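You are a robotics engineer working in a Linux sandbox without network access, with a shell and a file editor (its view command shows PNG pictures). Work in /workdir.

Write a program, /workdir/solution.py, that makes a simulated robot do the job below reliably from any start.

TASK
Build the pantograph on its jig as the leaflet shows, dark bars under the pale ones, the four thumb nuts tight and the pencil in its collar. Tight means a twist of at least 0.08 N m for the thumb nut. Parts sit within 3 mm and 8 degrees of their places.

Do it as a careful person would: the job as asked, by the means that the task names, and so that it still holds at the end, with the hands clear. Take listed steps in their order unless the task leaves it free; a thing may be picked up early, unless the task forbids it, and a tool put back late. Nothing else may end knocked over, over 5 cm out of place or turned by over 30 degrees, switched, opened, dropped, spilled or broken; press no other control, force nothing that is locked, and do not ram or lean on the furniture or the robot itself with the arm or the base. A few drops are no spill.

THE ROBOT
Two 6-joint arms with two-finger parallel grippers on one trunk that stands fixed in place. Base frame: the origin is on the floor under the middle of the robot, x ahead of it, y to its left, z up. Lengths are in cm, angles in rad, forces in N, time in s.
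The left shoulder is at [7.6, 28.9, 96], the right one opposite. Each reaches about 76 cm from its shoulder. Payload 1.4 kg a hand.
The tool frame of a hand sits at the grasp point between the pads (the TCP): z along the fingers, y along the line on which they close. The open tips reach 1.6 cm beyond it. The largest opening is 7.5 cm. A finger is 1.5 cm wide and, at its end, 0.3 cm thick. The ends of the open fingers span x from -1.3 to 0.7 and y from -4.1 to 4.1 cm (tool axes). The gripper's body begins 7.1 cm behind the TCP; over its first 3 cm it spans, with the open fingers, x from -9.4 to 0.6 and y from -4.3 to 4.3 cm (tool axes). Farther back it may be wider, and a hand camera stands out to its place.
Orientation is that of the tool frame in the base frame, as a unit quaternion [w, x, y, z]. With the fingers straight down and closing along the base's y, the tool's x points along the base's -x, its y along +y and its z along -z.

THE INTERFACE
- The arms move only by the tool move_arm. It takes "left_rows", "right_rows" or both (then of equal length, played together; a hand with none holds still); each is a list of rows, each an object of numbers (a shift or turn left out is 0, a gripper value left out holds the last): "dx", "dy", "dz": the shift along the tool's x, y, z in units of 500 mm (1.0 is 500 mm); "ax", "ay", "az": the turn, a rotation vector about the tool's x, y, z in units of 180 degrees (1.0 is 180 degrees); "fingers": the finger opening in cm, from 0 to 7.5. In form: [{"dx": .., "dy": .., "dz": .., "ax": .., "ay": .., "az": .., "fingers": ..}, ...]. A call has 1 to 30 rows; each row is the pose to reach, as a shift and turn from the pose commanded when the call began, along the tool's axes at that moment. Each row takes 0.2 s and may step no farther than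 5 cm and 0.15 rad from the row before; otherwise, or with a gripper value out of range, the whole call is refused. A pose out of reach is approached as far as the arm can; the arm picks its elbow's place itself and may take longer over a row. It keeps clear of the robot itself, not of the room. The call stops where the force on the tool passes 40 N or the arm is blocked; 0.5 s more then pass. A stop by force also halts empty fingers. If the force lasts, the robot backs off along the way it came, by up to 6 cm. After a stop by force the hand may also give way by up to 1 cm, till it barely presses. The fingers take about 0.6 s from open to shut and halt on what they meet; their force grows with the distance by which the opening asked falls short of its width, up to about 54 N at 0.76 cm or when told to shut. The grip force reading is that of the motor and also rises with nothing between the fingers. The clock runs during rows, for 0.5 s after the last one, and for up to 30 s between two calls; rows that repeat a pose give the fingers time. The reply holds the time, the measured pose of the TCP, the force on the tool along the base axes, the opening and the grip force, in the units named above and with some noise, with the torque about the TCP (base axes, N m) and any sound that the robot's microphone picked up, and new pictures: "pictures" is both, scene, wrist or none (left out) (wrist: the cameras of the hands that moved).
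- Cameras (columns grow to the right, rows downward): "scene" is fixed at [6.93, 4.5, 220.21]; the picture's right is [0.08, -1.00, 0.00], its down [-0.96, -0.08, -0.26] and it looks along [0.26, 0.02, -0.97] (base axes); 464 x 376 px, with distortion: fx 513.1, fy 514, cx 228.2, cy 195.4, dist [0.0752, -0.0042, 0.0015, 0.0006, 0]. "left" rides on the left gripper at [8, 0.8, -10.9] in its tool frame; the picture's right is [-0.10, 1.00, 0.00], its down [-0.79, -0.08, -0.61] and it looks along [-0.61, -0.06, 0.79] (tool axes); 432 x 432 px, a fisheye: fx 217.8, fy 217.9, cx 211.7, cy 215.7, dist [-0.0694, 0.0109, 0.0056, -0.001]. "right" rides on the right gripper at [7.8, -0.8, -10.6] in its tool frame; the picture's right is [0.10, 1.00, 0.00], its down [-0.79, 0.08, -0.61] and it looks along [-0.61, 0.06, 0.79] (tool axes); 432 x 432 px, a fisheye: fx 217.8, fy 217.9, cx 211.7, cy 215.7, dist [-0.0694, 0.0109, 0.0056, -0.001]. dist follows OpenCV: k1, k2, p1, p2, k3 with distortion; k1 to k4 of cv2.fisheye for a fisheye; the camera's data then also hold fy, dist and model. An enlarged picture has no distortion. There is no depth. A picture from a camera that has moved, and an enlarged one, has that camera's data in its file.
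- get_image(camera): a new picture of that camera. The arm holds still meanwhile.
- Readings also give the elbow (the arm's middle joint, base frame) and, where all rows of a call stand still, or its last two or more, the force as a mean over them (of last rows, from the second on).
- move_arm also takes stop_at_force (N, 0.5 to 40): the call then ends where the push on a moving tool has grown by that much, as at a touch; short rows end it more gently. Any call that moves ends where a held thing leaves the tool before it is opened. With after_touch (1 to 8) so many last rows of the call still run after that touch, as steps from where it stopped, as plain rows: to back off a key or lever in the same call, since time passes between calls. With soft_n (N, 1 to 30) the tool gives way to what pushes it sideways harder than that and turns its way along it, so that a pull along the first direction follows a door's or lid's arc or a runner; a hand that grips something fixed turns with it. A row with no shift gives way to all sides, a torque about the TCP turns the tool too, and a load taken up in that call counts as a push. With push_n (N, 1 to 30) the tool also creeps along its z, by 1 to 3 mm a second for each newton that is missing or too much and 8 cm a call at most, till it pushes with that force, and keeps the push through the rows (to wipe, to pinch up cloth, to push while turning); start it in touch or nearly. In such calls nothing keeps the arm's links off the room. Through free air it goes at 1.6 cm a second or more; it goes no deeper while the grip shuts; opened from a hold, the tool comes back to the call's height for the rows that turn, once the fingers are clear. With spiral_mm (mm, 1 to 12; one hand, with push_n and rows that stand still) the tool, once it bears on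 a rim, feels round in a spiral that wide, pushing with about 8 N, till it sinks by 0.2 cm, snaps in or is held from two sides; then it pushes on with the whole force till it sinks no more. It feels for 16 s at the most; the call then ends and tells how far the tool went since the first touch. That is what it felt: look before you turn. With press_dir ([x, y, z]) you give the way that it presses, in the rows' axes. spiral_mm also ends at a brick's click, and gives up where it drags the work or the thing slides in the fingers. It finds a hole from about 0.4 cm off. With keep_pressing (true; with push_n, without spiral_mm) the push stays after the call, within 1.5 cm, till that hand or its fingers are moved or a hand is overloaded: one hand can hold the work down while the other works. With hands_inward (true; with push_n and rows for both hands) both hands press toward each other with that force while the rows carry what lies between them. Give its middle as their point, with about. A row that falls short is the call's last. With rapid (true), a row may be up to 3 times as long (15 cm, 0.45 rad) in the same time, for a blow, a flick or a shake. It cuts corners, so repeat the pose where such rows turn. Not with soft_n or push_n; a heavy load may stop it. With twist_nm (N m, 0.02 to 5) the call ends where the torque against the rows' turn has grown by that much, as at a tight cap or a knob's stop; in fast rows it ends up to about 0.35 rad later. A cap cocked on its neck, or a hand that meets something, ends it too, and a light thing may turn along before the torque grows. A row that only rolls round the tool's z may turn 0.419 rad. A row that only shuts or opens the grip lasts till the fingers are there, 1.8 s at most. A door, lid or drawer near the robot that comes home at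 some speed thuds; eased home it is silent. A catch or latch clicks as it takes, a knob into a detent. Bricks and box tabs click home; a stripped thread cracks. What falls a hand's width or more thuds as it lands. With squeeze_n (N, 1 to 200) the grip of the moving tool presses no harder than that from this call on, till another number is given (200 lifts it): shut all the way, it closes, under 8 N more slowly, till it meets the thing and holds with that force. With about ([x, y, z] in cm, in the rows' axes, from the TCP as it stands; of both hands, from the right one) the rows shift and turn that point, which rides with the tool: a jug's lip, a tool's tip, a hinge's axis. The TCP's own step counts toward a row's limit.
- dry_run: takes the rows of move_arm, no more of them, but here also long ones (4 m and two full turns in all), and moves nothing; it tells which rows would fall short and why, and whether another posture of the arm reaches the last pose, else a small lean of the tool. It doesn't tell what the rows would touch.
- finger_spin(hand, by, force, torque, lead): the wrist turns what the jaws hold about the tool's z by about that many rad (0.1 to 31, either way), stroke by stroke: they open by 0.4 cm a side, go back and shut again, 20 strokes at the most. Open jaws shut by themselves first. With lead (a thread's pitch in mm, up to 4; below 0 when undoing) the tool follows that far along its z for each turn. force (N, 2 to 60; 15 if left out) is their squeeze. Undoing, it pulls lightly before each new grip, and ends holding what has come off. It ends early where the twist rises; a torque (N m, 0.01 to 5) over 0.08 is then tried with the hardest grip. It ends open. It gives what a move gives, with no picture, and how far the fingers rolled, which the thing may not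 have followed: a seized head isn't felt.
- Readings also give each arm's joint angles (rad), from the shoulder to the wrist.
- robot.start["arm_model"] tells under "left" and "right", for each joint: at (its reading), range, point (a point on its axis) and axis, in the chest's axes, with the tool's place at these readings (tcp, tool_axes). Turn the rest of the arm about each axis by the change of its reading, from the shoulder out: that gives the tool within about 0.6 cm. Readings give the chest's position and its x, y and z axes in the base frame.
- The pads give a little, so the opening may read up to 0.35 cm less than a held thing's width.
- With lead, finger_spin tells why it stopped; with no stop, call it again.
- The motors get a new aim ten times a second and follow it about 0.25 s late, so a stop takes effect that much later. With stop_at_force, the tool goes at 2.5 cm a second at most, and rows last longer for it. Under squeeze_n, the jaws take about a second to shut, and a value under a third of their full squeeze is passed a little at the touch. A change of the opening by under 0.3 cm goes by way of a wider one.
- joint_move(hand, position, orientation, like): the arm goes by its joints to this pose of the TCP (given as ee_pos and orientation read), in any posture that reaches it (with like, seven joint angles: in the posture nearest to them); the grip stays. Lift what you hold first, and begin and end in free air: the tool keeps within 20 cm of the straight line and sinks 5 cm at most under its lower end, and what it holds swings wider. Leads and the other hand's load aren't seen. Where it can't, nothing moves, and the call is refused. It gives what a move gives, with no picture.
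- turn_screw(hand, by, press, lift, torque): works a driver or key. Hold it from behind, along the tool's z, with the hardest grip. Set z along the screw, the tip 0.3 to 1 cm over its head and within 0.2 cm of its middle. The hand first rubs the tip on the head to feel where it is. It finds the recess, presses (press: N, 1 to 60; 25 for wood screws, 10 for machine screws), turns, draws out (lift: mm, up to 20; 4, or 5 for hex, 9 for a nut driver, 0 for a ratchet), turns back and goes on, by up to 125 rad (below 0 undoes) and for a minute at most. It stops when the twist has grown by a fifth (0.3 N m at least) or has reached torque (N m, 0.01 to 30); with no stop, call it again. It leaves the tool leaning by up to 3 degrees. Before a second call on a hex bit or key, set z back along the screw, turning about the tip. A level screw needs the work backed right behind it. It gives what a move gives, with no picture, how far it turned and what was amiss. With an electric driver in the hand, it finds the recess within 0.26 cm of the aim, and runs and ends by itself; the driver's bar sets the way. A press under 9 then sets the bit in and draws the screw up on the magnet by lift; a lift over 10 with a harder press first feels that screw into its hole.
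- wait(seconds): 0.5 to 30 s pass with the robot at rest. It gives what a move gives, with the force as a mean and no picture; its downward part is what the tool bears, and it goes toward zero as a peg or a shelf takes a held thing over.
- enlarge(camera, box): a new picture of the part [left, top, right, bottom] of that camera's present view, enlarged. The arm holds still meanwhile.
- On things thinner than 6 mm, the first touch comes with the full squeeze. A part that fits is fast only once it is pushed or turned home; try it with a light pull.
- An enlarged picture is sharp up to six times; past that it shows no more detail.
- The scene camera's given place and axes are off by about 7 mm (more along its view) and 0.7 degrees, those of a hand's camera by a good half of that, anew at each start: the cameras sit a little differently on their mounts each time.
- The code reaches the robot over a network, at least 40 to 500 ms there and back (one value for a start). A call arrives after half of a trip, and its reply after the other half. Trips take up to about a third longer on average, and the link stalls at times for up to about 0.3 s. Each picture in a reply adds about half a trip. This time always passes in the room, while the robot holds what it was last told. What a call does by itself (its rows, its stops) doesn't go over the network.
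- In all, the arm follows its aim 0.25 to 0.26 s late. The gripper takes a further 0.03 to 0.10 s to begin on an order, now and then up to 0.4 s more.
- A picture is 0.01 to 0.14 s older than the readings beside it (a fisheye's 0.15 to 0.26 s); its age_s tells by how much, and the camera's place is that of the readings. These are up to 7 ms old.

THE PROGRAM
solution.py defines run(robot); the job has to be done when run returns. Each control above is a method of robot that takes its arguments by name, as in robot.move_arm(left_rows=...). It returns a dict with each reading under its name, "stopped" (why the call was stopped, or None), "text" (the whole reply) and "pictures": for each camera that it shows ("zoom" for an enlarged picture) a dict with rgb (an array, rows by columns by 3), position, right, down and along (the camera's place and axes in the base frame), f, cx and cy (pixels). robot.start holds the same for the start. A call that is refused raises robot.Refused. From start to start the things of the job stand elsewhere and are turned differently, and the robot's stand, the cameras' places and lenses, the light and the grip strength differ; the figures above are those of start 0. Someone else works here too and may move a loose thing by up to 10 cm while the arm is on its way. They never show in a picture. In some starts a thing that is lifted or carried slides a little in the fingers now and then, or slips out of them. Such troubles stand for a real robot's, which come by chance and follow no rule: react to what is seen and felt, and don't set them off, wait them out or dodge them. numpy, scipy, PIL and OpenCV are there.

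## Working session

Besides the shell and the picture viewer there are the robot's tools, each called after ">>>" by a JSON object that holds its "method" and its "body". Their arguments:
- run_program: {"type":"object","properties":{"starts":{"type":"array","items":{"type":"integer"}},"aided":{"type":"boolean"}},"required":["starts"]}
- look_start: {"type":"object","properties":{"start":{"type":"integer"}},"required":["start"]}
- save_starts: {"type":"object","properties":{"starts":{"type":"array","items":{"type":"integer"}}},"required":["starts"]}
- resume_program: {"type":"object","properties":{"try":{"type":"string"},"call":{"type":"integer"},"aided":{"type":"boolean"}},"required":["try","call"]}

Start 0 reads:
t: 0.0
left_ee_pos: [32.4, 9.13, 95.9]
left_orientation: [0.004, 0.004, 1.0, 0.003]
left_ft_force: [0.0, 0.2, -0.4]
left_ft_torque: [0.0, 0.0, 0.04]
left_grip_width: 7.5
left_finger_force: 0.0
left_joint angles: [0.6, 0.386, 0.0, 1.445, 1.307, 1.581, 0.592]
left_elbow: [15.8, 23.3, 120.5]
right_ee_pos: [24.11, -48.62, 100.13]
right_orientation: [-0.003, 0.007, 1.0, 0.001]
right_ft_force: [0.4, -0.2, 0.8]
right_ft_torque: [0.04, 0.0, -0.05]
right_grip_width: 7.5
right_finger_force: 0.2
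right_joint angles: [-0.691, 0.082, 0.0, 1.655, 1.408, 1.573, -0.677]
right_elbow: [9.2, -32.7, 122.29]
chest position: [0.02, -0.0, 95.99]
chest axes: [[1.0, 0.0004, 0.0], [-0.0004, 1.0, 0.0], [0.0, 0.0, 1.0]]
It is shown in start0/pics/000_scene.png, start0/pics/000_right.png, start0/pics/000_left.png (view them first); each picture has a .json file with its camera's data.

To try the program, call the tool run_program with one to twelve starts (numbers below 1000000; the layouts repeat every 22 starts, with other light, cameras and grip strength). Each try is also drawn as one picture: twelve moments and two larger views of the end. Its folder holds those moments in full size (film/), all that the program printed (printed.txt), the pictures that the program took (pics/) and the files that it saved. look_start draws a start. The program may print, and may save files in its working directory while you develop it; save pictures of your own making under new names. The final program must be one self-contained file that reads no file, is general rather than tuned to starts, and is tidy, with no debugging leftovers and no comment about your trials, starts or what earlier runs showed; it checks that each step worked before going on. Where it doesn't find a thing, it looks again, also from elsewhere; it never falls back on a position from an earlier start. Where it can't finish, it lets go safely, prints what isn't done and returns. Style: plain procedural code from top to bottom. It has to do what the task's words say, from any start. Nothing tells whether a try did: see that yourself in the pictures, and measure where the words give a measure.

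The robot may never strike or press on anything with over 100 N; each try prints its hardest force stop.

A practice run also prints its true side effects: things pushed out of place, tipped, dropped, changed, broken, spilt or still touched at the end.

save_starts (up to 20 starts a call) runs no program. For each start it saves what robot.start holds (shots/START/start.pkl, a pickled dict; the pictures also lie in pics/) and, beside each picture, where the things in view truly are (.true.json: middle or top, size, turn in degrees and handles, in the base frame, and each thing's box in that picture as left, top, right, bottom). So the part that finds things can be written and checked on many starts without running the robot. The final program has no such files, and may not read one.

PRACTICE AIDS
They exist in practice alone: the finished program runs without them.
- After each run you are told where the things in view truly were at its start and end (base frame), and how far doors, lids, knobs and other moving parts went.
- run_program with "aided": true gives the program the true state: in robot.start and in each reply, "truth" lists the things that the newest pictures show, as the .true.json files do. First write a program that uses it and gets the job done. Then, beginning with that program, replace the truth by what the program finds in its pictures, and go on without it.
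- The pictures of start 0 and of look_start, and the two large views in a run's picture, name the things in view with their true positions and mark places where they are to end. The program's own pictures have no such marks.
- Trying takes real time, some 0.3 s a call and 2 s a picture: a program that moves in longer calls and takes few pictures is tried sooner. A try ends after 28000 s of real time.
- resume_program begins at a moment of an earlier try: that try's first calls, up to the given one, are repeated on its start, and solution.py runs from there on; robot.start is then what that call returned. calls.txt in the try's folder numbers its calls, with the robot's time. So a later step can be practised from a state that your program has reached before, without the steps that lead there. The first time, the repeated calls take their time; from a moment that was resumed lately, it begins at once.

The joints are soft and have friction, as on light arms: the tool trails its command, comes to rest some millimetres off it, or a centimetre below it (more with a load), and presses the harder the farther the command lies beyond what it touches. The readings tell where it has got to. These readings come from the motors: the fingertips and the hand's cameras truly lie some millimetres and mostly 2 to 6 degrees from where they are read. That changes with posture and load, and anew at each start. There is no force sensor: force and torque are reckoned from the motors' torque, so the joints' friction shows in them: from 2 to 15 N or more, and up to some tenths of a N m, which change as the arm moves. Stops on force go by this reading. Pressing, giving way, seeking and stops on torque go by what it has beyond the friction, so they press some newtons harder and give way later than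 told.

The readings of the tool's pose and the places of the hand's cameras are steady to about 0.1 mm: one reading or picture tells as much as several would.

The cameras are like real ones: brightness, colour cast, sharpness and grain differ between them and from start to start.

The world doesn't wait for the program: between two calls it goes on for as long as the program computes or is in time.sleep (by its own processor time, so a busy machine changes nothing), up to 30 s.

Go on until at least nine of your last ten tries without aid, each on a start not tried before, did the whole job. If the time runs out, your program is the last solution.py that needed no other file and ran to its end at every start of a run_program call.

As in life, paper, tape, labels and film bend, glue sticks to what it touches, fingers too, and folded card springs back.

```bash
cd /workdir && ls -laR . | head -50 && cat start0/pics/*.json; nproc; free -g; python3 -V
```

```text
.:
total 16
drwxr-xr-x  4 agent agent 4096 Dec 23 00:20 .
drwxr-xr-x 22 root  root  4096 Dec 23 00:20 ..
drwxr-xr-x  2 agent agent 4096 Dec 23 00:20 pics
drwxr-xr-x  3 agent agent 4096 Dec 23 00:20 start0

./pics:
total 8
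drwxr-xr-x 2 agent agent 4096 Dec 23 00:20 .
drwxr-xr-x 4 agent agent 4096 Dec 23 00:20 ..

./start0:
total 12
drwxr-xr-x 3 agent agent 4096 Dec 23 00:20 .
drwxr-xr-x 4 agent agent 4096 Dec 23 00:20 ..
drwxr-xr-x 2 agent agent 4096 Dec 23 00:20 pics

./start0/pics:
total 720
drwxr-xr-x 2 agent agent   4096 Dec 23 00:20 .
drwxr-xr-x 3 agent agent   4096 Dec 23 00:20 ..
-rw-r--r-- 1 agent agent    270 Jan  1  1970 000_left.json
-rw-r--r-- 1 agent agent 238688 Jan  1  1970 000_left.png
-rw-r--r-- 1 agent agent    273 Jan  1  1970 000_right.json
-rw-r--r-- 1 agent agent 218108 Jan  1  1970 000_right.png
-rw-r--r-- 1 agent agent    271 Jan  1  1970 000_scene.json
-rw-r--r-- 1 agent agent 252460 Jan  1  1970 000_scene.png
{"position": [24.26, 9.93, 106.77], "right": [0.1044, 0.9945, 0.0071], "down": [0.7803, -0.0864, 0.6194], "along": [0.6166, -0.0591, -0.785], "f": 217.8, "cx": 211.7, "cy": 215.7, "fy": 217.9, "dist": [-0.0694, 0.0109, 0.0056, -0.001], "model": "fisheye", "age_s": 0.23}{"position": [16.32, -49.34, 110.74], "right": [-0.0846, 0.9964, 0.0024], "down": [0.7911, 0.0658, 0.6082], "along": [0.6059, 0.0533, -0.7937], "f": 217.8, "cx": 211.7, "cy": 215.7, "fy": 217.9, "dist": [-0.0694, 0.0109, 0.0056, -0.001], "model": "fisheye", "age_s": 0.177}{"position": [6.93, 4.5, 220.21], "right": [0.0798, -0.9968, 0.0], "down": [-0.9626, -0.0771, -0.2596], "along": [0.2588, 0.0207, -0.9657], "f": 513.1, "cx": 228.2, "cy": 195.4, "fy": 514.0, "dist": [0.0752, -0.0042, 0.0015, 0.0006, 0], "model": "radial", "age_s": 0.097}2
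               total        used        free      shared  buff/cache   available
Mem:               3           0           3           0           0           3
Swap:              0           0           0
Python 3.13.15
```

View /workdir/start0/pics/000_scene.png

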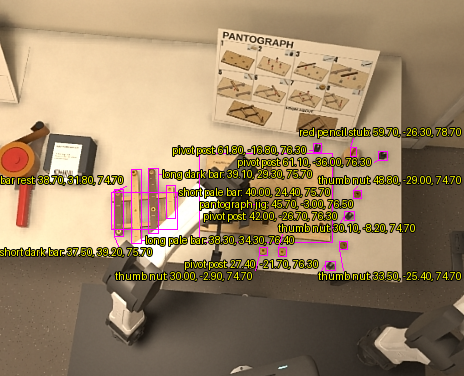

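View /workdir/start0/pics/000_right.png

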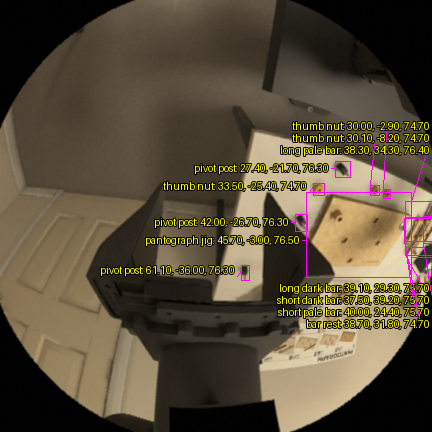

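View /workdir/start0/pics/000_left.png

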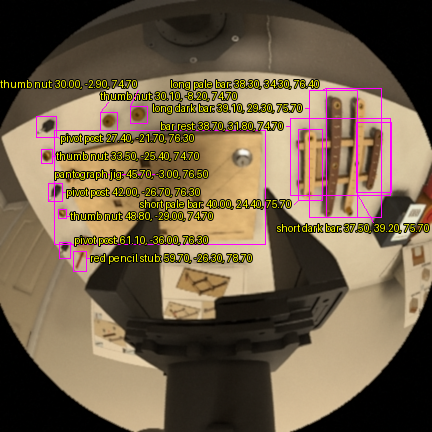

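>>> {"method": "save_starts", "body": {"starts": [0,1,2,3,4,5,6,7,8,9]}}

```text
shots/0: start.pkl, pics/000_scene.true.json, pics/000_right.true.json, pics/000_left.true.json
shots/1: start.pkl, pics/000_scene.true.json, pics/000_right.true.json, pics/000_left.true.json
shots/2: start.pkl, pics/000_scene.true.json, pics/000_right.true.json, pics/000_left.true.json
shots/3: start.pkl, pics/000_scene.true.json, pics/000_right.true.json, pics/000_left.true.json
shots/4: start.pkl, pics/000_scene.true.json, pics/000_right.true.json, pics/000_left.true.json
shots/5: start.pkl, pics/000_scene.true.json, pics/000_right.true.json, pics/000_left.true.json
shots/6: start.pkl, pics/000_scene.true.json, pics/000_right.true.json, pics/000_left.true.json
shots/7: start.pkl, pics/000_scene.true.json, pics/000_right.true.json, pics/000_left.true.json
shots/8: start.pkl, pics/000_scene.true.json, pics/000_right.true.json, pics/000_left.true.json
shots/9: start.pkl, pics/000_scene.true.json, pics/000_right.true.json, pics/000_left.true.json
```

>>> {"method": "look_start", "body": {"start": 1}}

```text
t: 0.0
left_ee_pos: [32.54, 8.67, 95.93]
left_orientation: [0.005, 0.003, 1.0, 0.003]
left_ft_force: [-0.1, 0.3, 0.9]
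left_ft_torque: [-0.01, -0.03, 0.0]
left_grip_width: 7.49
left_finger_force: 0.0
left_joint angles: [0.609, 0.4, 0.0, 1.424, 1.312, 1.583, 0.604]
left_elbow: [16.11, 22.99, 120.3]
right_ee_pos: [29.68, -25.95, 101.43]
right_orientation: [0.001, -0.003, 1.0, 0.006]
right_ft_force: [-0.3, -0.6, 0.0]
right_ft_torque: [-0.01, 0.0, -0.01]
right_grip_width: 7.49
right_finger_force: 0.0
right_joint angles: [0.136, 0.049, 0.0, 1.639, 1.452, 1.559, 0.131]
right_elbow: [9.3, -29.6, 122.39]
chest position: [0.01, -0.0, 96.01]
chest axes: [[1.0, 0.0, 0.0], [0.0, 1.0, 0.0], [0.0, 0.0, 1.0]]
pictures: runs/002_start1/pics/000_scene.png, runs/002_start1/pics/000_right.png, runs/002_start1/pics/000_left.png
```

```bash
cd /workdir && cat shots/0/pics/000_scene.true.json; echo; ls shots/0/pics; python3 -c "
import pickle
s=pickle.load(open('shots/0/start.pkl','rb'))
for k,v in s.items():
    if k!='pictures': print(k,v)
for k,v in s['pictures'].items():
    print(k,{a:(b if a!='rgb' else b.shape) for a,b in v.items()})
"; pip list 2>/dev/null
```

```text
{"time_s": 0.0, "things": [{"name": "pantograph jig", "centre": [45.7, -3.0, 76.5], "size": [37.0, 23.0, 4.9], "yaw": -90.0, "tilt": 0, "foot_top_z": [74.0, 78.9], "box": [199, 153, 332, 242]}, {"name": "pivot post", "centre": [61.1, -36.0, 76.3], "size": [1.6, 1.6, 4.6], "yaw": 0.0, "tilt": 0, "foot_top_z": [74.0, 78.5], "box": [378, 151, 387, 160]}, {"name": "pivot post", "centre": [27.4, -21.7, 76.3], "size": [1.6, 1.6, 4.6], "yaw": -33.0, "tilt": 0, "foot_top_z": [74.0, 78.5], "box": [325, 261, 335, 270]}, {"name": "pivot post", "centre": [61.8, -16.8, 76.3], "size": [1.6, 1.6, 4.6], "yaw": 169.0, "tilt": 0, "foot_top_z": [74.0, 78.5], "box": [313, 143, 321, 152]}, {"name": "pivot post", "centre": [42.0, -26.7, 76.3], "size": [1.6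, 1.6, 4.6], "yaw": -129.0, "tilt": 0, "foot_top_z": [74.0, 78.5], "box": [344, 211, 354, 220]}, {"name": "long dark bar", "centre": [39.1, 29.3, 75.7], "size": [24.9, 2.0, 0.6], "yaw": 10.0, "tilt": 0, "foot_top_z": [75.4, 76.0], "box": [148, 168, 158, 233]}, {"name": "short dark bar", "centre": [37.5, 39.2, 75.7], "size": [13.7, 2.0, 0.6], "yaw": 10.0, "tilt": 0, "foot_top_z": [75.4, 76.0], "box": [114, 189, 123, 236]}, {"name": "short pale bar", "centre": [40.0, 24.4, 75.7], "size": [13.7, 2.0, 0.6], "yaw": 10.0, "tilt": 0, "foot_top_z": [75.4, 76.0], "box": [166, 185, 175, 218]}, {"name": "long pale bar", "centre": [38.3, 34.3, 76.4], "size": [24.9, 2.0, 2.0], "yaw": 10.0, "tilt": 0, "foot_top_z": [75.4, 77.4], "box": [131, 169, 141, 243]}, {"name": "red pencil stub", "centre": [59.7, -26.3, 78.7], "size": [0.8, 0.8, 8.5], "yaw": 117.0, "tilt": 1, "foot_top_z": [74.5, 83.0], "box": [350, 147, 356, 156]}, {"name": "thumb nut", "centre": [30.1, -8.2, 74.7], "size": [2.2, 2.2, 1.4], "yaw": 99.0, "tilt": 0, "foot_top_z": [74.0, 75.4], "box": [278, 247, 286, 256]}, {"name": "thumb nut", "centre": [33.5, -25.4, 74.7], "size": [2.2, 2.2, 1.4], "yaw": -172.0, "tilt": 0, "foot_top_z": [74.0, 75.4], "box": [339, 241, 347, 249]}, {"name": "thumb nut", "centre": [48.8, -29.0, 74.7], "size": [2.2, 2.2, 1.4], "yaw": -79.0, "tilt": 0, "foot_top_z": [74.0, 75.4], "box": [353, 190, 361, 198]}, {"name": "thumb nut", "centre": [30.0, -2.9, 74.7], "size": [2.2, 2.2, 1.4], "yaw": -134.0, "tilt": 0, "foot_top_z": [74.0, 75.4], "box": [259, 247, 267, 255]}, {"name": "bar rest", "centre": [38.7, 31.8, 74.7], "size": [19.0, 9.2, 1.4], "yaw": -80.0, "tilt": 0, "foot_top_z": [74.0, 75.4], "box": [111, 192, 177, 229]}]}
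000_left.json
000_left.png
000_left.true.json
000_right.json
000_right.png
000_right.true.json
000_scene.json
000_scene.png
000_scene.true.json
stopped None
text t: 0.0
left_ee_pos: [32.4, 9.13, 95.9]
left_orientation: [0.004, 0.004, 1.0, 0.003]
left_ft_force: [0.0, 0.2, -0.4]
left_ft_torque: [0.0, 0.0, 0.04]
left_grip_width: 7.5
left_finger_force: 0.0
left_joint angles: [0.6, 0.386, 0.0, 1.445, 1.307, 1.581, 0.592]
left_elbow: [15.8, 23.3, 120.5]
right_ee_pos: [24.11, -48.62, 100.13]
right_orientation: [-0.003, 0.007, 1.0, 0.001]
right_ft_force: [0.4, -0.2, 0.8]
right_ft_torque: [0.04, 0.0, -0.05]
right_grip_width: 7.5
right_finger_force: 0.2
right_joint angles: [-0.691, 0.082, 0.0, 1.655, 1.408, 1.573, -0.677]
right_elbow: [9.2, -32.7, 122.29]
chest position: [0.02, -0.0, 95.99]
chest axes: [[1.0, 0.0004, 0.0], [-0.0004, 1.0, 0.0], [0.0, 0.0, 1.0]]
t 0.0
left_ee_pos [32.4, 9.13, 95.9]
left_orientation [0.004, 0.004, 1.0, 0.003]
left_ft_force [0.0, 0.2, -0.4]
left_ft_torque [0.0, 0.0, 0.04]
left_grip_width 7.5
left_finger_force 0.0
left_joint angles [0.6, 0.386, 0.0, 1.445, 1.307, 1.581, 0.592]
left_elbow [15.8, 23.3, 120.5]
right_ee_pos [24.11, -48.62, 100.13]
right_orientation [-0.003, 0.007, 1.0, 0.001]
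right_ft_force [0.4, -0.2, 0.8]
right_ft_torque [0.04, 0.0, -0.05]
right_grip_width 7.5
right_finger_force 0.2
right_joint angles [-0.691, 0.082, 0.0, 1.655, 1.408, 1.573, -0.677]
right_elbow [9.2, -32.7, 122.29]
chest position [0.02, -0.0, 95.99]
chest axes [[1.0, 0.0004, 0.0], [-0.0004, 1.0, 0.0], [0.0, 0.0, 1.0]]
arm_model {'left': {'at': [0.60074, 0.38519, 0.0, 1.44531, 1.30655, 1.58074, 0.59219], 'range': [[-2.58309, 3.01942], [-1.53589, 2.05949], [0.0, 0.0], [0.03491, 3.05433], [-1.53589, 1.53589], [0.03491, 3.10669], [-2.05949, 2.05949]], 'point': [[6.0, 30.0, -4.09], [7.65, 28.87, 0.0], [7.65, 28.87, 0.0], [15.83, 23.26, 24.46], [36.64, 9.0, 23.97], [39.92, 6.75, 16.59], [36.7, 9.01, 13.04]], 'axis': [[0.0, 0.0, -1.0], [0.5653, 0.8249, 0.0], [0.0, 0.0, 0.0], [0.5653, 0.8249, 0.0], [0.5653, 0.8249, 0.0], [0.8249, -0.5653, 0.0044], [-0.0093, -0.0057, 0.9999]], 'slides': [False, False, False, False, False, False, False], 'tcp': [32.42, 9.12, -0.1], 'tool_axes': [[-0.9999, 0.0085, -0.0092], [0.0085, 0.9999, 0.0058], [0.0093, 0.0057, -0.9999]]}, 'right': {'at': [-0.6915, 0.0829, 0.0, 1.6551, 1.40883, 1.57324, -0.67719], 'range': [[-2.58309, 3.01942], [-1.53589, 2.05949], [0.0, 0.0], [0.03491, 3.05433], [-1.53589, 1.53589], [0.03491, 3.10669], [-2.05949, 2.05949]], 'point': [[6.0, -30.0, -4.09], [7.54, -31.27, 0.0], [7.54, -31.27, 0.0], [9.23, -32.67, 26.31], [28.6, -48.71, 28.15], [31.61, -51.21, 20.73], [28.55, -48.68, 17.22]], 'axis': [[0.0, 0.0, 1.0], [0.6377, 0.7703, 0.0], [0.0, 0.0, 0.0], [0.6377, 0.7703, 0.0], [0.6377, 0.7703, 0.0], [-0.7703, 0.6377, 0.0052], [-0.0056, 0.0014, -1.0]], 'slides': [False, False, False, False, False, False, False], 'tcp': [24.08, -48.6, 4.14], 'tool_axes': [[-0.9999, 0.0144, 0.0057], [0.0144, 0.9999, 0.0013], [-0.0056, 0.0014, -1.0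]]}}
scene {'position': array([  6.93,   4.5 , 220.21]), 'right': array([ 0.0798, -0.9968,  0.    ]), 'down': array([-0.9626, -0.0771, -0.2596]), 'along': array([ 0.2588,  0.0207, -0.9657]), 'f': 513.1, 'cx': 228.2, 'cy': 195.4, 'fy': 514.0, 'dist': array([ 0.0752, -0.0042,  0.0015,  0.0006,  0.    ]), 'model': 'radial', 'age_s': 0.097, 'rgb': (376, 464, 3)}
right {'position': array([ 16.32, -49.34, 110.74]), 'right': array([-0.0846,  0.9964,  0.0024]), 'down': array([0.7911, 0.0658, 0.6082]), 'along': array([ 0.6059,  0.0533, -0.7937]), 'f': 217.8, 'cx': 211.7, 'cy': 215.7, 'fy': 217.9, 'dist': array([-0.0694,  0.0109,  0.0056, -0.001 ]), 'model': 'fisheye', 'age_s': 0.177, 'rgb': (432, 432, 3)}
left {'position': array([ 24.26,   9.93, 106.77]), 'right': array([0.1044, 0.9945, 0.0071]), 'down': array([ 0.7803, -0.0864,  0.6194]), 'along': array([ 0.6166, -0.0591, -0.785 ]), 'f': 217.8, 'cx': 211.7, 'cy': 215.7, 'fy': 217.9, 'dist': array([-0.0694,  0.0109,  0.0056, -0.001 ]), 'model': 'fisheye', 'age_s': 0.23, 'rgb': (432, 432, 3)}
```

>>> {"method": "save_starts", "body": {"starts": [10,11,12,13,14,15,16,17,18,19,20,21]}}

```text
shots/10: start.pkl, pics/000_scene.true.json, pics/000_right.true.json, pics/000_left.true.json
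shots/11: start.pkl, pics/000_scene.true.json, pics/000_right.true.json, pics/000_left.true.json
shots/12: start.pkl, pics/000_scene.true.json, pics/000_right.true.json, pics/000_left.true.json
shots/13: start.pkl, pics/000_scene.true.json, pics/000_right.true.json, pics/000_left.true.json
shots/14: start.pkl, pics/000_scene.true.json, pics/000_right.true.json, pics/000_left.true.json
shots/15: start.pkl, pics/000_scene.true.json, pics/000_right.true.json, pics/000_left.true.json
shots/16: start.pkl, pics/000_scene.true.json, pics/000_right.true.json, pics/000_left.true.json
shots/17: start.pkl, pics/000_scene.true.json, pics/000_right.true.json, pics/000_left.true.json
shots/18: start.pkl, pics/000_scene.true.json, pics/000_right.true.json, pics/000_left.true.json
shots/19: start.pkl, pics/000_scene.true.json, pics/000_right.true.json, pics/000_left.true.json
shots/20: start.pkl, pics/000_scene.true.json, pics/000_right.true.json, pics/000_left.true.json
shots/21: start.pkl, pics/000_scene.true.json, pics/000_right.true.json, pics/000_left.true.json
```

```bash
cd /workdir && mkdir -p tmp && python3 -c "
from PIL import Image
import json
for part,(a,b) in enumerate([(0,12),(12,22)]):
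    W=Image.new('RGB',(464*4,376*3))
    for i in range(a,b):
        W.paste(Image.open(f'shots/{i}/pics/000_scene.png'),(((i-a)%4)*464,((i-a)//4)*376))
    W.save(f'tmp/all{part}.png')
for i in range(22):
    T={}
    t=json.load(open(f'shots/{i}/pics/000_scene.true.json'))['things']
    print('---',i,len(t))
    for x in t:
        T.setdefault(x['name'],[]).append(x)
    for k,v in T.items():
        if k in('pivot post','thumb nut'): print('  ',k,v[0]['size'],[tuple(x['centre'][:2]) for x in v])
        elif k in ('pantograph jig','bar rest') or 'pencil' in k: print('  ',k,[(x['centre'],x['size'],x['yaw'],x['foot_top_z']) for x in v])
    print('    ',[(k,v[0]['size'][0]) for k,v in T.items() if k.endswith('bar')])
"; python3 -c "
import cv2,scipy,numpy; print(cv2.__version__,scipy.__version__,numpy.__version__)"; python3 -c "import torch"; python3 -c "import matplotlib"; which gcc g++ cc
```

```text
--- 0 15
   pantograph jig [([45.7, -3.0, 76.5], [37.0, 23.0, 4.9], -90.0, [74.0, 78.9])]
   pivot post [1.6, 1.6, 4.6] [(61.1, -36.0), (27.4, -21.7), (61.8, -16.8), (42.0, -26.7)]
   red pencil stub [([59.7, -26.3, 78.7], [0.8, 0.8, 8.5], 117.0, [74.5, 83.0])]
   thumb nut [2.2, 2.2, 1.4] [(30.1, -8.2), (33.5, -25.4), (48.8, -29.0), (30.0, -2.9)]
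   bar rest [([38.7, 31.8, 74.7], [19.0, 9.2, 1.4], -80.0, [74.0, 75.4])]
     [('long dark bar', 24.9), ('short dark bar', 13.7), ('short pale bar', 13.7), ('long pale bar', 24.9)]
--- 1 16
   pantograph jig [([40.7, -3.0, 76.5], [37.0, 23.0, 4.9], -90.0, [74.0, 78.9])]
   pivot post [1.6, 1.6, 4.6] [(25.5, -27.3), (47.8, -25.1), (29.2, -36.6), (48.8, -35.1)]
   red pencil stub [([60.5, -27.8, 78.7], [0.8, 0.8, 8.5], 69.0, [74.5, 83.0])]
   thumb nut [2.2, 2.2, 1.4] [(34.0, -30.3), (23.5, -1.2), (30.0, -25.5), (42.3, -32.7)]
   bar rest [([41.7, 28.6, 74.7], [19.0, 9.2, 1.4], -102.0, [74.0, 75.4])]
   pencil block [([60.5, -27.9, 76.0], [4.4, 4.4, 4.0], 69.0, [74.0, 78.0])]
     [('long dark bar', 24.9), ('short dark bar', 13.7), ('short pale bar', 13.7), ('long pale bar', 24.9)]
--- 2 16
   pantograph jig [([55.7, -23.0, 76.5], [37.0, 23.0, 4.9], -90.0, [74.0, 78.9])]
   pivot post [1.6, 1.6, 4.6] [(39.0, -19.9), (39.5, -57.1), (70.2, -41.2), (50.0, -46.5)]
   red pencil stub [([73.3, -48.2, 78.7], [0.8, 0.8, 8.5], 112.0, [74.5, 83.0])]
   thumb nut [2.2, 2.2, 1.4] [(55.3, -47.6), (45.7, -52.1), (39.8, -24.2), (64.7, -47.5)]
     [('long dark bar', 24.9), ('short dark bar', 13.7), ('short pale bar', 13.7), ('long pale bar', 24.9)]
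--- 3 16
   pantograph jig [([40.7, -3.0, 76.5], [37.0, 23.0, 4.9], -90.0, [74.0, 78.9])]
   pivot post [1.6, 1.6, 4.6] [(23.9, -30.3), (39.2, -26.2), (32.1, -35.4), (22.5, -24.1)]
   red pencil stub [([50.0, -27.6, 78.7], [0.8, 0.8, 8.5], 84.0, [74.5, 83.0])]
   thumb nut [2.2, 2.2, 1.4] [(25.7, -13.1), (23.1, 3.1), (58.7, -21.5), (43.2, -28.6)]
   pencil block [([50.0, -27.7, 76.0], [4.4, 4.4, 4.0], 84.0, [74.0, 78.0])]
   bar rest [([35.0, 29.3, 74.7], [19.0, 9.2, 1.4], -93.0, [74.0, 75.4])]
     [('long dark bar', 24.9), ('short dark bar', 13.7), ('short pale bar', 13.7), ('long pale bar', 24.9)]
--- 4 16
   pantograph jig [([45.7, -3.0, 76.5], [37.0, 23.0, 4.9], -90.0, [74.0, 78.9])]
   pivot post [1.6, 1.6, 4.6] [(68.9, -37.0), (34.1, -37.5), (50.4, -37.2), (71.2, -33.1)]
   red pencil stub [([53.9, -25.6, 78.7], [0.8, 0.8, 8.5], 91.0, [74.5, 83.0])]
   thumb nut [2.2, 2.2, 1.4] [(52.3, -31.3), (60.8, -25.3), (40.3, -28.4), (29.3, -31.0)]
   bar rest [([43.4, 32.5, 74.7], [19.0, 9.2, 1.4], -114.0, [74.0, 75.4])]
   pencil block [([53.9, -25.7, 76.0], [4.4, 4.4, 4.0], 91.0, [74.0, 78.0])]
     [('long dark bar', 24.9), ('short dark bar', 13.7), ('short pale bar', 13.7), ('long pale bar', 24.9)]
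--- 5 15
   pantograph jig [([45.7, 27.0, 76.5], [37.0, 23.0, 4.9], -90.0, [74.0, 78.9])]
   pivot post [1.6, 1.6, 4.6] [(28.5, 38.1), (29.0, 21.8), (64.8, -2.8), (56.0, -4.3)]
   red pencil stub [([64.9, 8.4, 78.7], [0.8, 0.8, 8.5], 94.0, [74.5, 83.0])]
   thumb nut [2.2, 2.2, 1.4] [(41.7, 4.6), (46.9, 2.8), (37.2, -1.3), (51.4, -2.0)]
   bar rest [([43.2, 58.1, 74.7], [19.0, 9.2, 1.4], -102.0, [74.0, 75.4])]
     [('long dark bar', 24.9), ('short dark bar', 13.7), ('short pale bar', 13.7), ('long pale bar', 24.9)]
--- 6 15
   pantograph jig [([45.7, -3.0, 76.5], [37.0, 23.0, 4.9], -90.0, [74.0, 78.9])]
   pivot post [1.6, 1.6, 4.6] [(60.4, -10.5), (46.1, -33.7), (70.9, -31.1), (44.7, -29.8)]
   red pencil stub [([58.3, -27.8, 78.7], [0.8, 0.8, 8.5], 58.0, [74.5, 83.0])]
   thumb nut [2.2, 2.2, 1.4] [(44.2, -25.5), (65.9, -33.6), (28.7, -5.1), (50.4, -31.2)]
   bar rest [([47.5, 30.4, 74.7], [19.0, 9.2, 1.4], -119.0, [74.0, 75.4])]
     [('long dark bar', 24.9), ('short dark bar', 13.7), ('short pale bar', 13.7), ('long pale bar', 24.9)]
--- 7 16
   pantograph jig [([40.5, -2.0, 76.5], [37.0, 23.0, 4.9], 84.0, [74.0, 78.9])]
   pivot post [1.6, 1.6, 4.6] [(43.7, -34.3), (23.2, -25.4), (51.9, -36.1), (56.9, -8.9)]
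   red pencil stub [([64.4, -27.7, 78.7], [0.8, 0.8, 8.5], 78.0, [74.5, 83.0])]
   thumb nut [2.2, 2.2, 1.4] [(41.0, -28.0), (22.6, -18.5), (33.7, -35.5), (28.0, -28.2)]
   bar rest [([39.7, 28.5, 74.7], [19.0, 9.2, 1.4], -90.0, [74.0, 75.4])]
   pencil block [([64.4, -27.8, 76.0], [4.4, 4.4, 4.0], 78.0, [74.0, 78.0])]
     [('long dark bar', 24.9), ('short dark bar', 13.7), ('short pale bar', 13.7), ('long pale bar', 24.9)]
--- 8 15
   pantograph jig [([45.7, 27.0, 76.5], [37.0, 23.0, 4.9], -90.0, [74.0, 78.9])]
   pivot post [1.6, 1.6, 4.6] [(28.4, 21.6), (47.8, -1.8), (60.6, 28.1), (30.3, 13.3)]
   red pencil stub [([49.4, 3.5, 78.7], [0.8, 0.8, 8.5], 98.0, [74.5, 83.0])]
   thumb nut [2.2, 2.2, 1.4] [(60.9, 14.9), (35.1, -2.2), (49.2, -7.9), (55.5, 0.6)]
   bar rest [([43.1, 59.9, 74.7], [19.0, 9.2, 1.4], -99.0, [74.0, 75.4])]
     [('long dark bar', 24.9), ('short dark bar', 13.7), ('short pale bar', 13.7), ('long pale bar', 24.9)]
--- 9 15
   pantograph jig [([45.7, -3.0, 76.5], [37.0, 23.0, 4.9], -90.0, [74.0, 78.9])]
   pivot post [1.6, 1.6, 4.6] [(28.2, -28.2), (45.7, -32.5), (40.4, -29.1), (47.1, -28.5)]
   red pencil stub [([62.9, -29.0, 78.7], [0.8, 0.8, 8.5], 81.0, [74.5, 83.0])]
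   thumb nut [2.2, 2.2, 1.4] [(30.6, -36.2), (36.0, -32.4), (50.5, -37.2), (53.5, -25.0)]
   bar rest [([44.7, 27.6, 74.7], [19.0, 9.2, 1.4], -97.0, [74.0, 75.4])]
     [('long dark bar', 24.9), ('short dark bar', 13.7), ('short pale bar', 13.7), ('long pale bar', 24.9)]
--- 10 16
   pantograph jig [([45.7, -3.0, 76.5], [37.0, 23.0, 4.9], -90.0, [74.0, 78.9])]
   pivot post [1.6, 1.6, 4.6] [(54.3, -36.1), (33.0, -31.7), (65.1, -34.3), (58.9, -34.8)]
   red pencil stub [([49.7, -28.3, 78.7], [0.8, 0.8, 8.5], 80.0, [74.5, 83.0])]
   thumb nut [2.2, 2.2, 1.4] [(31.6, -25.1), (30.7, -5.1), (55.3, -40.0), (37.9, -36.5)]
   bar rest [([50.0, 28.3, 74.7], [19.0, 9.2, 1.4], -82.0, [74.0, 75.4])]
     [('long dark bar', 24.9), ('short dark bar', 13.7), ('short pale bar', 13.7), ('long pale bar', 24.9)]
--- 11 15
   pantograph jig [([52.0, 0.3, 76.5], [37.0, 23.0, 4.9], 88.0, [74.0, 78.9])]
   pivot post [1.6, 1.6, 4.6] [(44.4, -26.7), (42.8, -31.8), (51.1, -21.3), (56.6, -25.6)]
   red pencil stub [([63.3, -22.5, 78.7], [0.8, 0.8, 8.5], 94.0, [74.5, 83.0])]
   thumb nut [2.2, 2.2, 1.4] [(38.8, -26.1), (52.3, -31.1), (31.3, -29.7), (32.1, -19.3)]
   bar rest [([49.7, 37.6, 74.7], [19.0, 9.2, 1.4], -76.0, [74.0, 75.4])]
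     [('long dark bar', 24.9), ('short dark bar', 13.7), ('short pale bar', 13.7), ('long pale bar', 24.9)]
--- 12 16
   pantograph jig [([49.9, -19.2, 76.5], [37.0, 23.0, 4.9], 87.0, [74.0, 78.9])]
   pivot post [1.6, 1.6, 4.6] [(35.1, -45.3), (33.2, -19.8), (43.3, -41.6), (42.9, -47.6)]
   red pencil stub [([69.1, -47.2, 78.7], [0.8, 0.8, 8.5], 115.0, [74.5, 83.0])]
   thumb nut [2.2, 2.2, 1.4] [(66.1, -17.7), (35.8, -53.9), (30.8, -33.0), (60.3, -47.0)]
     [('long dark bar', 24.9), ('short dark bar', 13.7), ('short pale bar', 13.7), ('long pale bar', 24.9)]
--- 13 15
   pantograph jig [([45.0, -14.3, 76.5], [37.0, 23.0, 4.9], 79.0, [74.0, 78.9])]
   pivot post [1.6, 1.6, 4.6] [(27.2, -18.7), (38.8, -46.4), (67.2, -43.7), (28.0, -38.4)]
   red pencil stub [([55.7, -39.2, 78.7], [0.8, 0.8, 8.5], 76.0, [74.5, 83.0])]
   thumb nut [2.2, 2.2, 1.4] [(52.1, -48.5), (26.2, -31.7), (62.5, -39.7), (61.5, -46.5)]
   bar rest [([39.4, 19.4, 74.7], [19.0, 9.2, 1.4], -74.0, [74.0, 75.4])]
     [('long dark bar', 24.9), ('short dark bar', 13.7), ('short pale bar', 13.7), ('long pale bar', 24.9)]
--- 14 16
   pantograph jig [([45.7, -3.0, 76.5], [37.0, 23.0, 4.9], -90.0, [74.0, 78.9])]
   pivot post [1.6, 1.6, 4.6] [(41.9, -31.1), (53.3, -33.1), (68.6, -31.6), (61.3, -14.3)]
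   red pencil stub [([59.1, -34.8, 78.7], [0.8, 0.8, 8.5], 71.0, [74.5, 83.0])]
   thumb nut [2.2, 2.2, 1.4] [(40.8, -37.8), (66.8, -22.5), (30.2, -3.8), (41.9, -26.5)]
   bar rest [([45.6, 30.2, 74.7], [19.0, 9.2, 1.4], -76.0, [74.0, 75.4])]
   pencil block [([59.1, -34.9, 76.0], [4.4, 4.4, 4.0], 71.0, [74.0, 78.0])]
     [('long dark bar', 24.9), ('short dark bar', 13.7), ('short pale bar', 13.7), ('long pale bar', 24.9)]
--- 15 15
   pantograph jig [([55.7, 7.0, 76.5], [37.0, 23.0, 4.9], -90.0, [74.0, 78.9])]
   pivot post [1.6, 1.6, 4.6] [(40.2, 10.8), (47.6, -23.9), (50.9, -20.1), (42.0, -18.2)]
   red pencil stub [([61.2, -15.8, 78.7], [0.8, 0.8, 8.5], 96.0, [74.5, 83.0])]
   thumb nut [2.2, 2.2, 1.4] [(70.5, -23.5), (72.7, -18.4), (55.7, -18.4), (40.6, 0.7)]
   bar rest [([53.1, 41.7, 74.7], [19.0, 9.2, 1.4], -79.0, [74.0, 75.4])]
     [('long dark bar', 24.9), ('short dark bar', 13.7), ('short pale bar', 13.7), ('long pale bar', 24.9)]
--- 16 16
   pantograph jig [([55.7, -8.0, 76.5], [37.0, 23.0, 4.9], -90.0, [74.0, 78.9])]
   pivot post [1.6, 1.6, 4.6] [(50.3, -39.6), (37.9, -28.6), (45.2, -37.9), (38.2, -33.0)]
   red pencil stub [([70.9, -38.1, 78.7], [0.8, 0.8, 8.5], 61.0, [74.5, 83.0])]
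   thumb nut [2.2, 2.2, 1.4] [(39.8, -8.6), (51.6, -31.7), (57.0, -37.5), (44.4, -32.1)]
     [('long dark bar', 24.9), ('short dark bar', 13.7), ('short pale bar', 13.7), ('long pale bar', 24.9)]
--- 17 16
   pantograph jig [([52.4, -14.5, 76.5], [37.0, 23.0, 4.9], -91.0, [74.0, 78.9])]
   pivot post [1.6, 1.6, 4.6] [(38.1, -23.2), (57.2, -47.7), (68.7, -26.2), (42.4, -47.6)]
   red pencil stub [([66.6, -39.7, 78.7], [0.8, 0.8, 8.5], 100.0, [74.5, 83.0])]
   thumb nut [2.2, 2.2, 1.4] [(36.2, -17.2), (53.6, -38.4), (74.4, -38.0), (65.0, -48.4)]
   bar rest [([54.6, 22.8, 74.7], [19.0, 9.2, 1.4], -66.0, [74.0, 75.4])]
     [('long dark bar', 24.9), ('short dark bar', 13.7), ('short pale bar', 13.7), ('long pale bar', 24.9)]
--- 18 16
   pantograph jig [([50.7, -3.0, 76.5], [37.0, 23.0, 4.9], -90.0, [74.0, 78.9])]
   pivot post [1.6, 1.6, 4.6] [(63.2, -30.6), (41.7, -27.2), (32.0, -36.8), (39.9, -37.6)]
   red pencil stub [([55.7, -31.1, 78.7], [0.8, 0.8, 8.5], 115.0, [74.5, 83.0])]
   thumb nut [2.2, 2.2, 1.4] [(35.2, 1.0), (37.6, -25.8), (75.5, -34.5), (35.8, -7.5)]
   pencil block [([55.7, -31.2, 76.0], [4.4, 4.4, 4.0], 115.0, [74.0, 78.0])]
     [('long dark bar', 24.9), ('short dark bar', 13.7), ('short pale bar', 13.7), ('long pale bar', 24.9)]
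--- 19 16
   pantograph jig [([46.7, -4.5, 76.5], [37.0, 23.0, 4.9], 85.0, [74.0, 78.9])]
   pivot post [1.6, 1.6, 4.6] [(50.4, -27.1), (45.2, -35.7), (58.5, -37.5), (53.9, -27.7)]
   red pencil stub [([52.6, -35.9, 78.7], [0.8, 0.8, 8.5], 67.0, [74.5, 83.0])]
   thumb nut [2.2, 2.2, 1.4] [(40.5, -30.6), (61.3, -33.4), (33.9, -26.8), (45.1, -31.5)]
   bar rest [([50.3, 30.0, 74.7], [19.0, 9.2, 1.4], -95.0, [74.0, 75.4])]
     [('long dark bar', 24.9), ('short dark bar', 13.7), ('short pale bar', 13.7), ('long pale bar', 24.9)]
--- 20 16
   pantograph jig [([45.7, 27.0, 76.5], [37.0, 23.0, 4.9], -90.0, [74.0, 78.9])]
   pivot post [1.6, 1.6, 4.6] [(31.1, 24.1), (27.8, 18.8), (50.7, 2.7), (60.4, 30.5)]
   red pencil stub [([53.6, -4.5, 78.7], [0.8, 0.8, 8.5], 85.0, [74.5, 83.0])]
   thumb nut [2.2, 2.2, 1.4] [(36.7, -7.9), (37.9, -3.2), (31.0, 8.4), (29.4, 13.5)]
   pencil block [([53.6, -4.6, 76.0], [4.4, 4.4, 4.0], 85.0, [74.0, 78.0])]
   bar rest [([39.1, 60.6, 74.7], [19.0, 9.2, 1.4], -93.0, [74.0, 75.4])]
     [('long dark bar', 24.9), ('short dark bar', 13.7), ('short pale bar', 13.7), ('long pale bar', 24.9)]
--- 21 16
   pantograph jig [([45.7, -3.0, 76.5], [37.0, 23.0, 4.9], -90.0, [74.0, 78.9])]
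   pivot post [1.6, 1.6, 4.6] [(34.4, -29.9), (50.8, -25.1), (61.4, 0.6), (39.2, -29.9)]
   red pencil stub [([45.3, -29.2, 78.7], [0.8, 0.8, 8.5], 95.0, [74.5, 83.0])]
   thumb nut [2.2, 2.2, 1.4] [(39.7, -37.2), (59.7, -29.6), (60.9, -10.7), (28.7, -27.0)]
   pencil block [([45.3, -29.3, 76.0], [4.4, 4.4, 4.0], 95.0, [74.0, 78.0])]
   bar rest [([45.9, 33.4, 74.7], [19.0, 9.2, 1.4], -75.0, [74.0, 75.4])]
     [('long dark bar', 24.9), ('short dark bar', 13.7), ('short pale bar', 13.7), ('long pale bar', 24.9)]
4.12.0 1.16.1 2.3.5Traceback (most recent call last):
  File "<string>", line 1, in <module>
    import torch
ModuleNotFoundError: No module named 'torch'
Traceback (most recent call last):
  File "<string>", line 1, in <module>
    import matplotlib
ModuleNotFoundError: No module named 'matplotlib'
which: no gcc in (/usr/local/sbin:/usr/local/bin:/usr/sbin:/usr/bin:/sbin:/bin)
which: no g++ in (/usr/local/sbin:/usr/local/bin:/usr/sbin:/usr/bin:/sbin:/bin)
which: no cc in (/usr/local/sbin:/usr/local/bin:/usr/sbin:/usr/bin:/sbin:/bin)
```

View /workdir/tmp/all0.png

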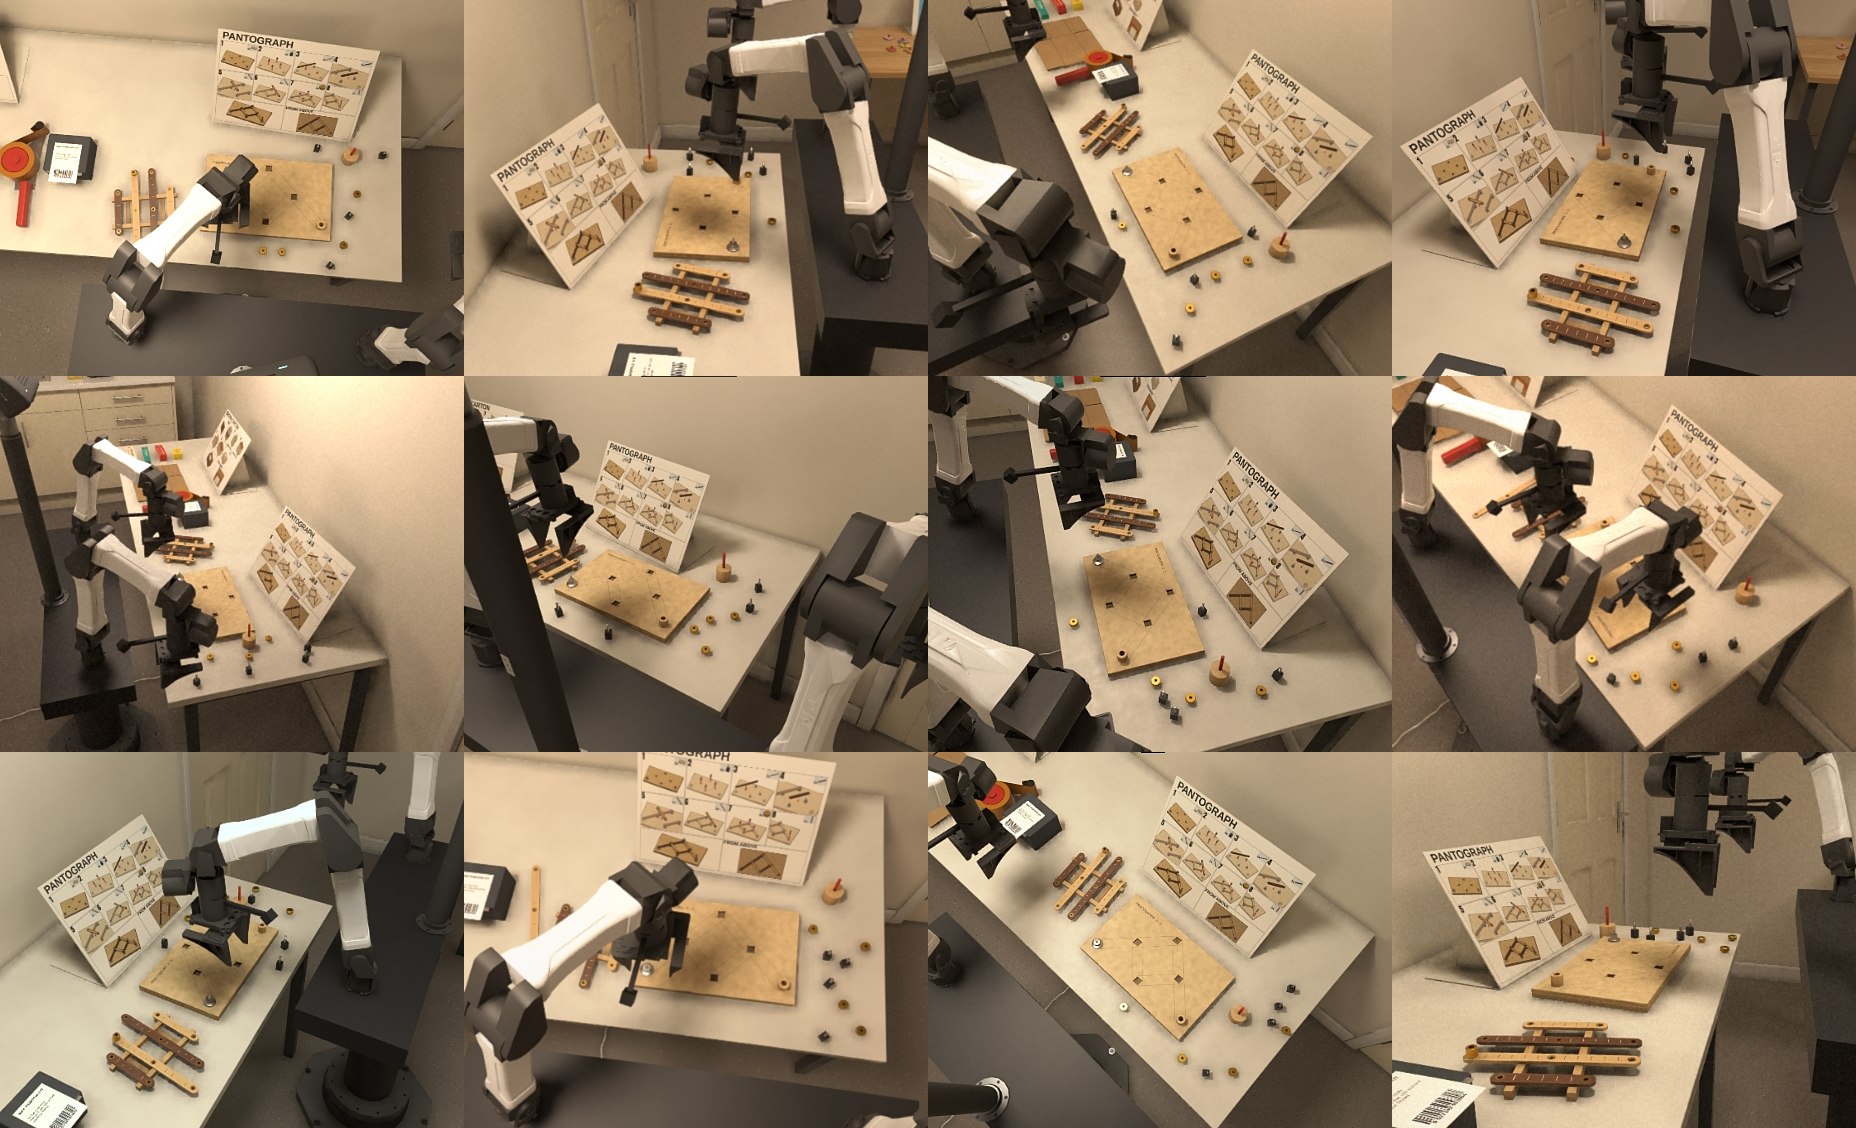

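View /workdir/tmp/all1.png

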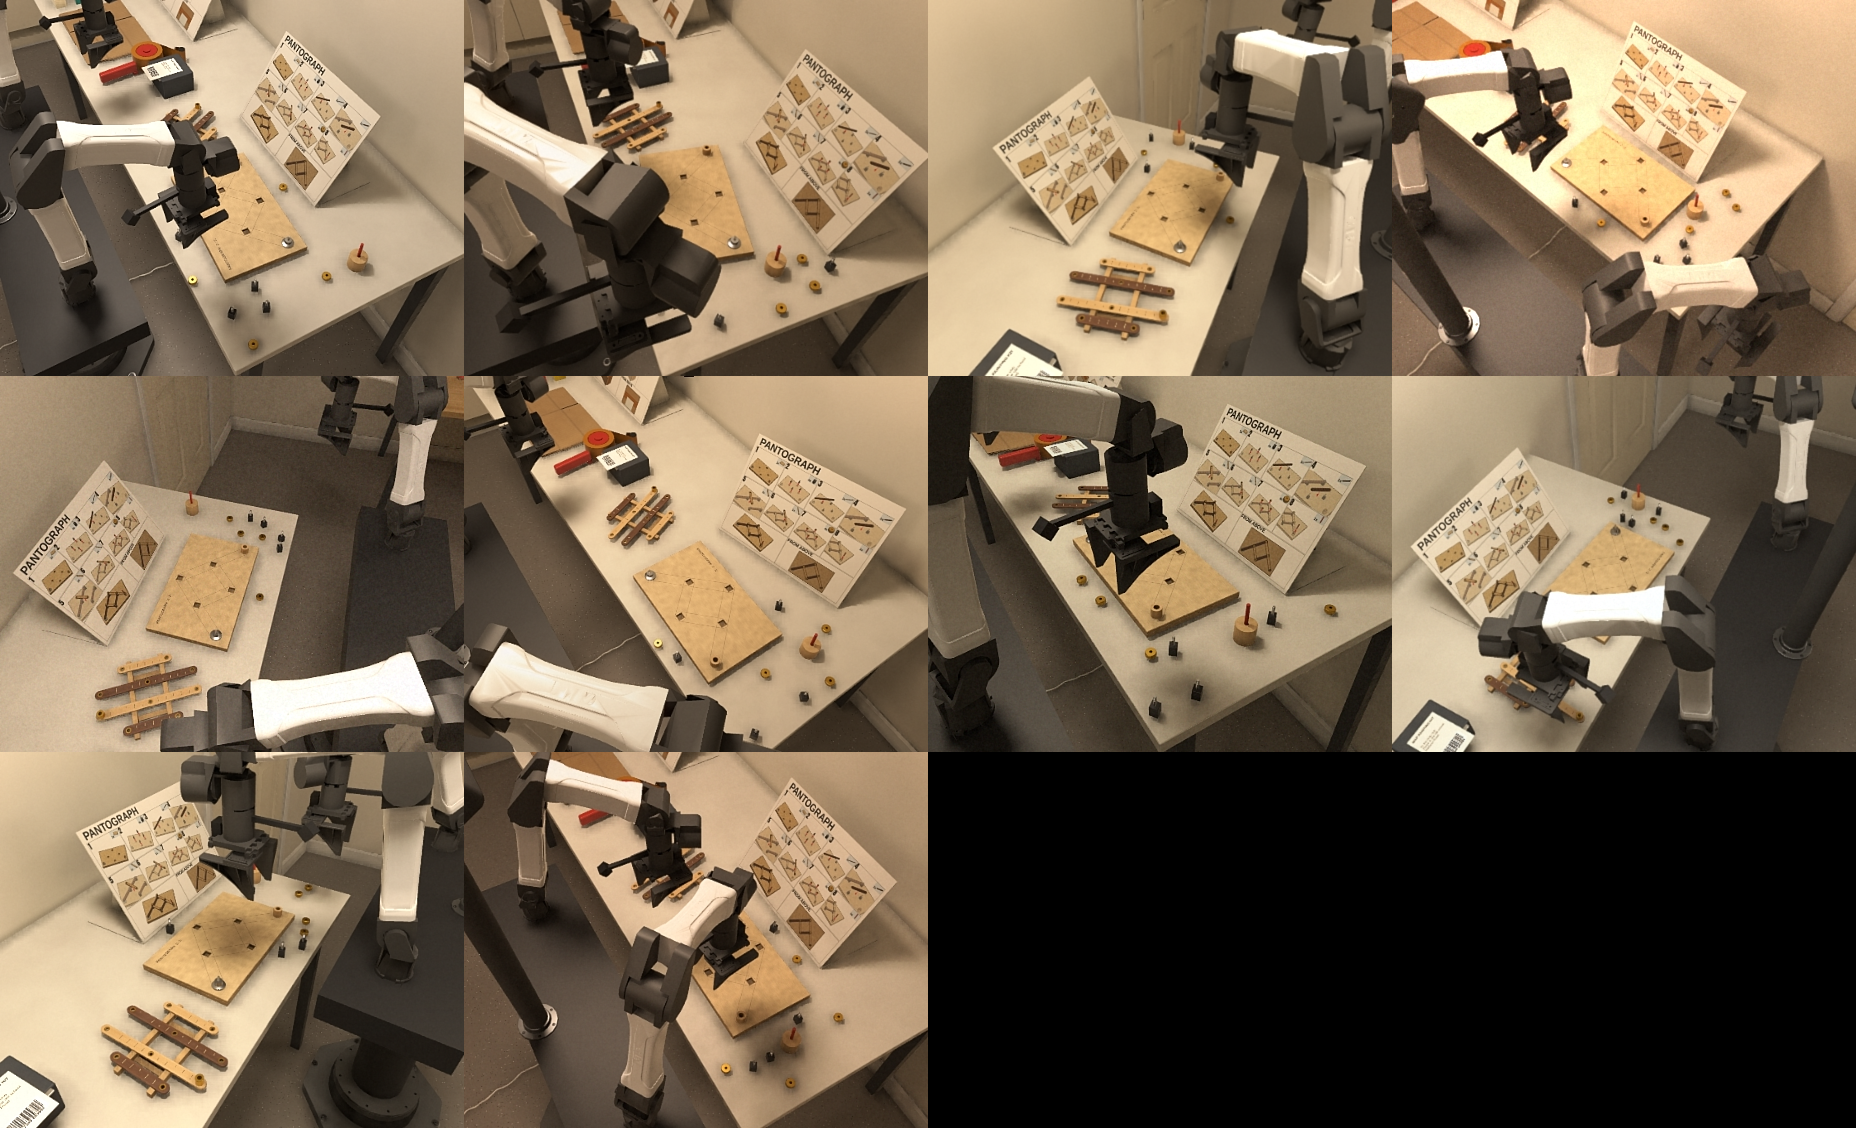

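```bash
cd /workdir && cat > solution.py <<'EOF'
import json
def run(robot):
    for t in robot.start.get('truth',[]): print(t)
    print(type(robot.start.get('truth')))
    print([m for m in dir(robot) if not m.startswith('_')])
    for box in ([215,25,385,145],[215,40,300,90],[295,45,380,95],[212,75,297,135],[290,80,375,140],[250,150,340,245],[105,165,185,245],[305,135,395,205],[250,235,295,270],[335,185,370,225]):
        r=robot.enlarge(camera='scene',box=box)
        print(r['text'],{k:(v if k!='rgb' else v.shape) for k,v in r['pictures']['zoom'].items()})
    for box in ([290,85,400,225],[90,110,280,250],[225,140,260,175],[90,95,160,135],[25,105,65,145]):
        r=robot.enlarge(camera='left',box=box)
        print(r['text'],{k:(v if k!='rgb' else v.shape) for k,v in r['pictures']['zoom'].items()})
    print(r.get('truth'))
EOF
```

```text
(no output)
```

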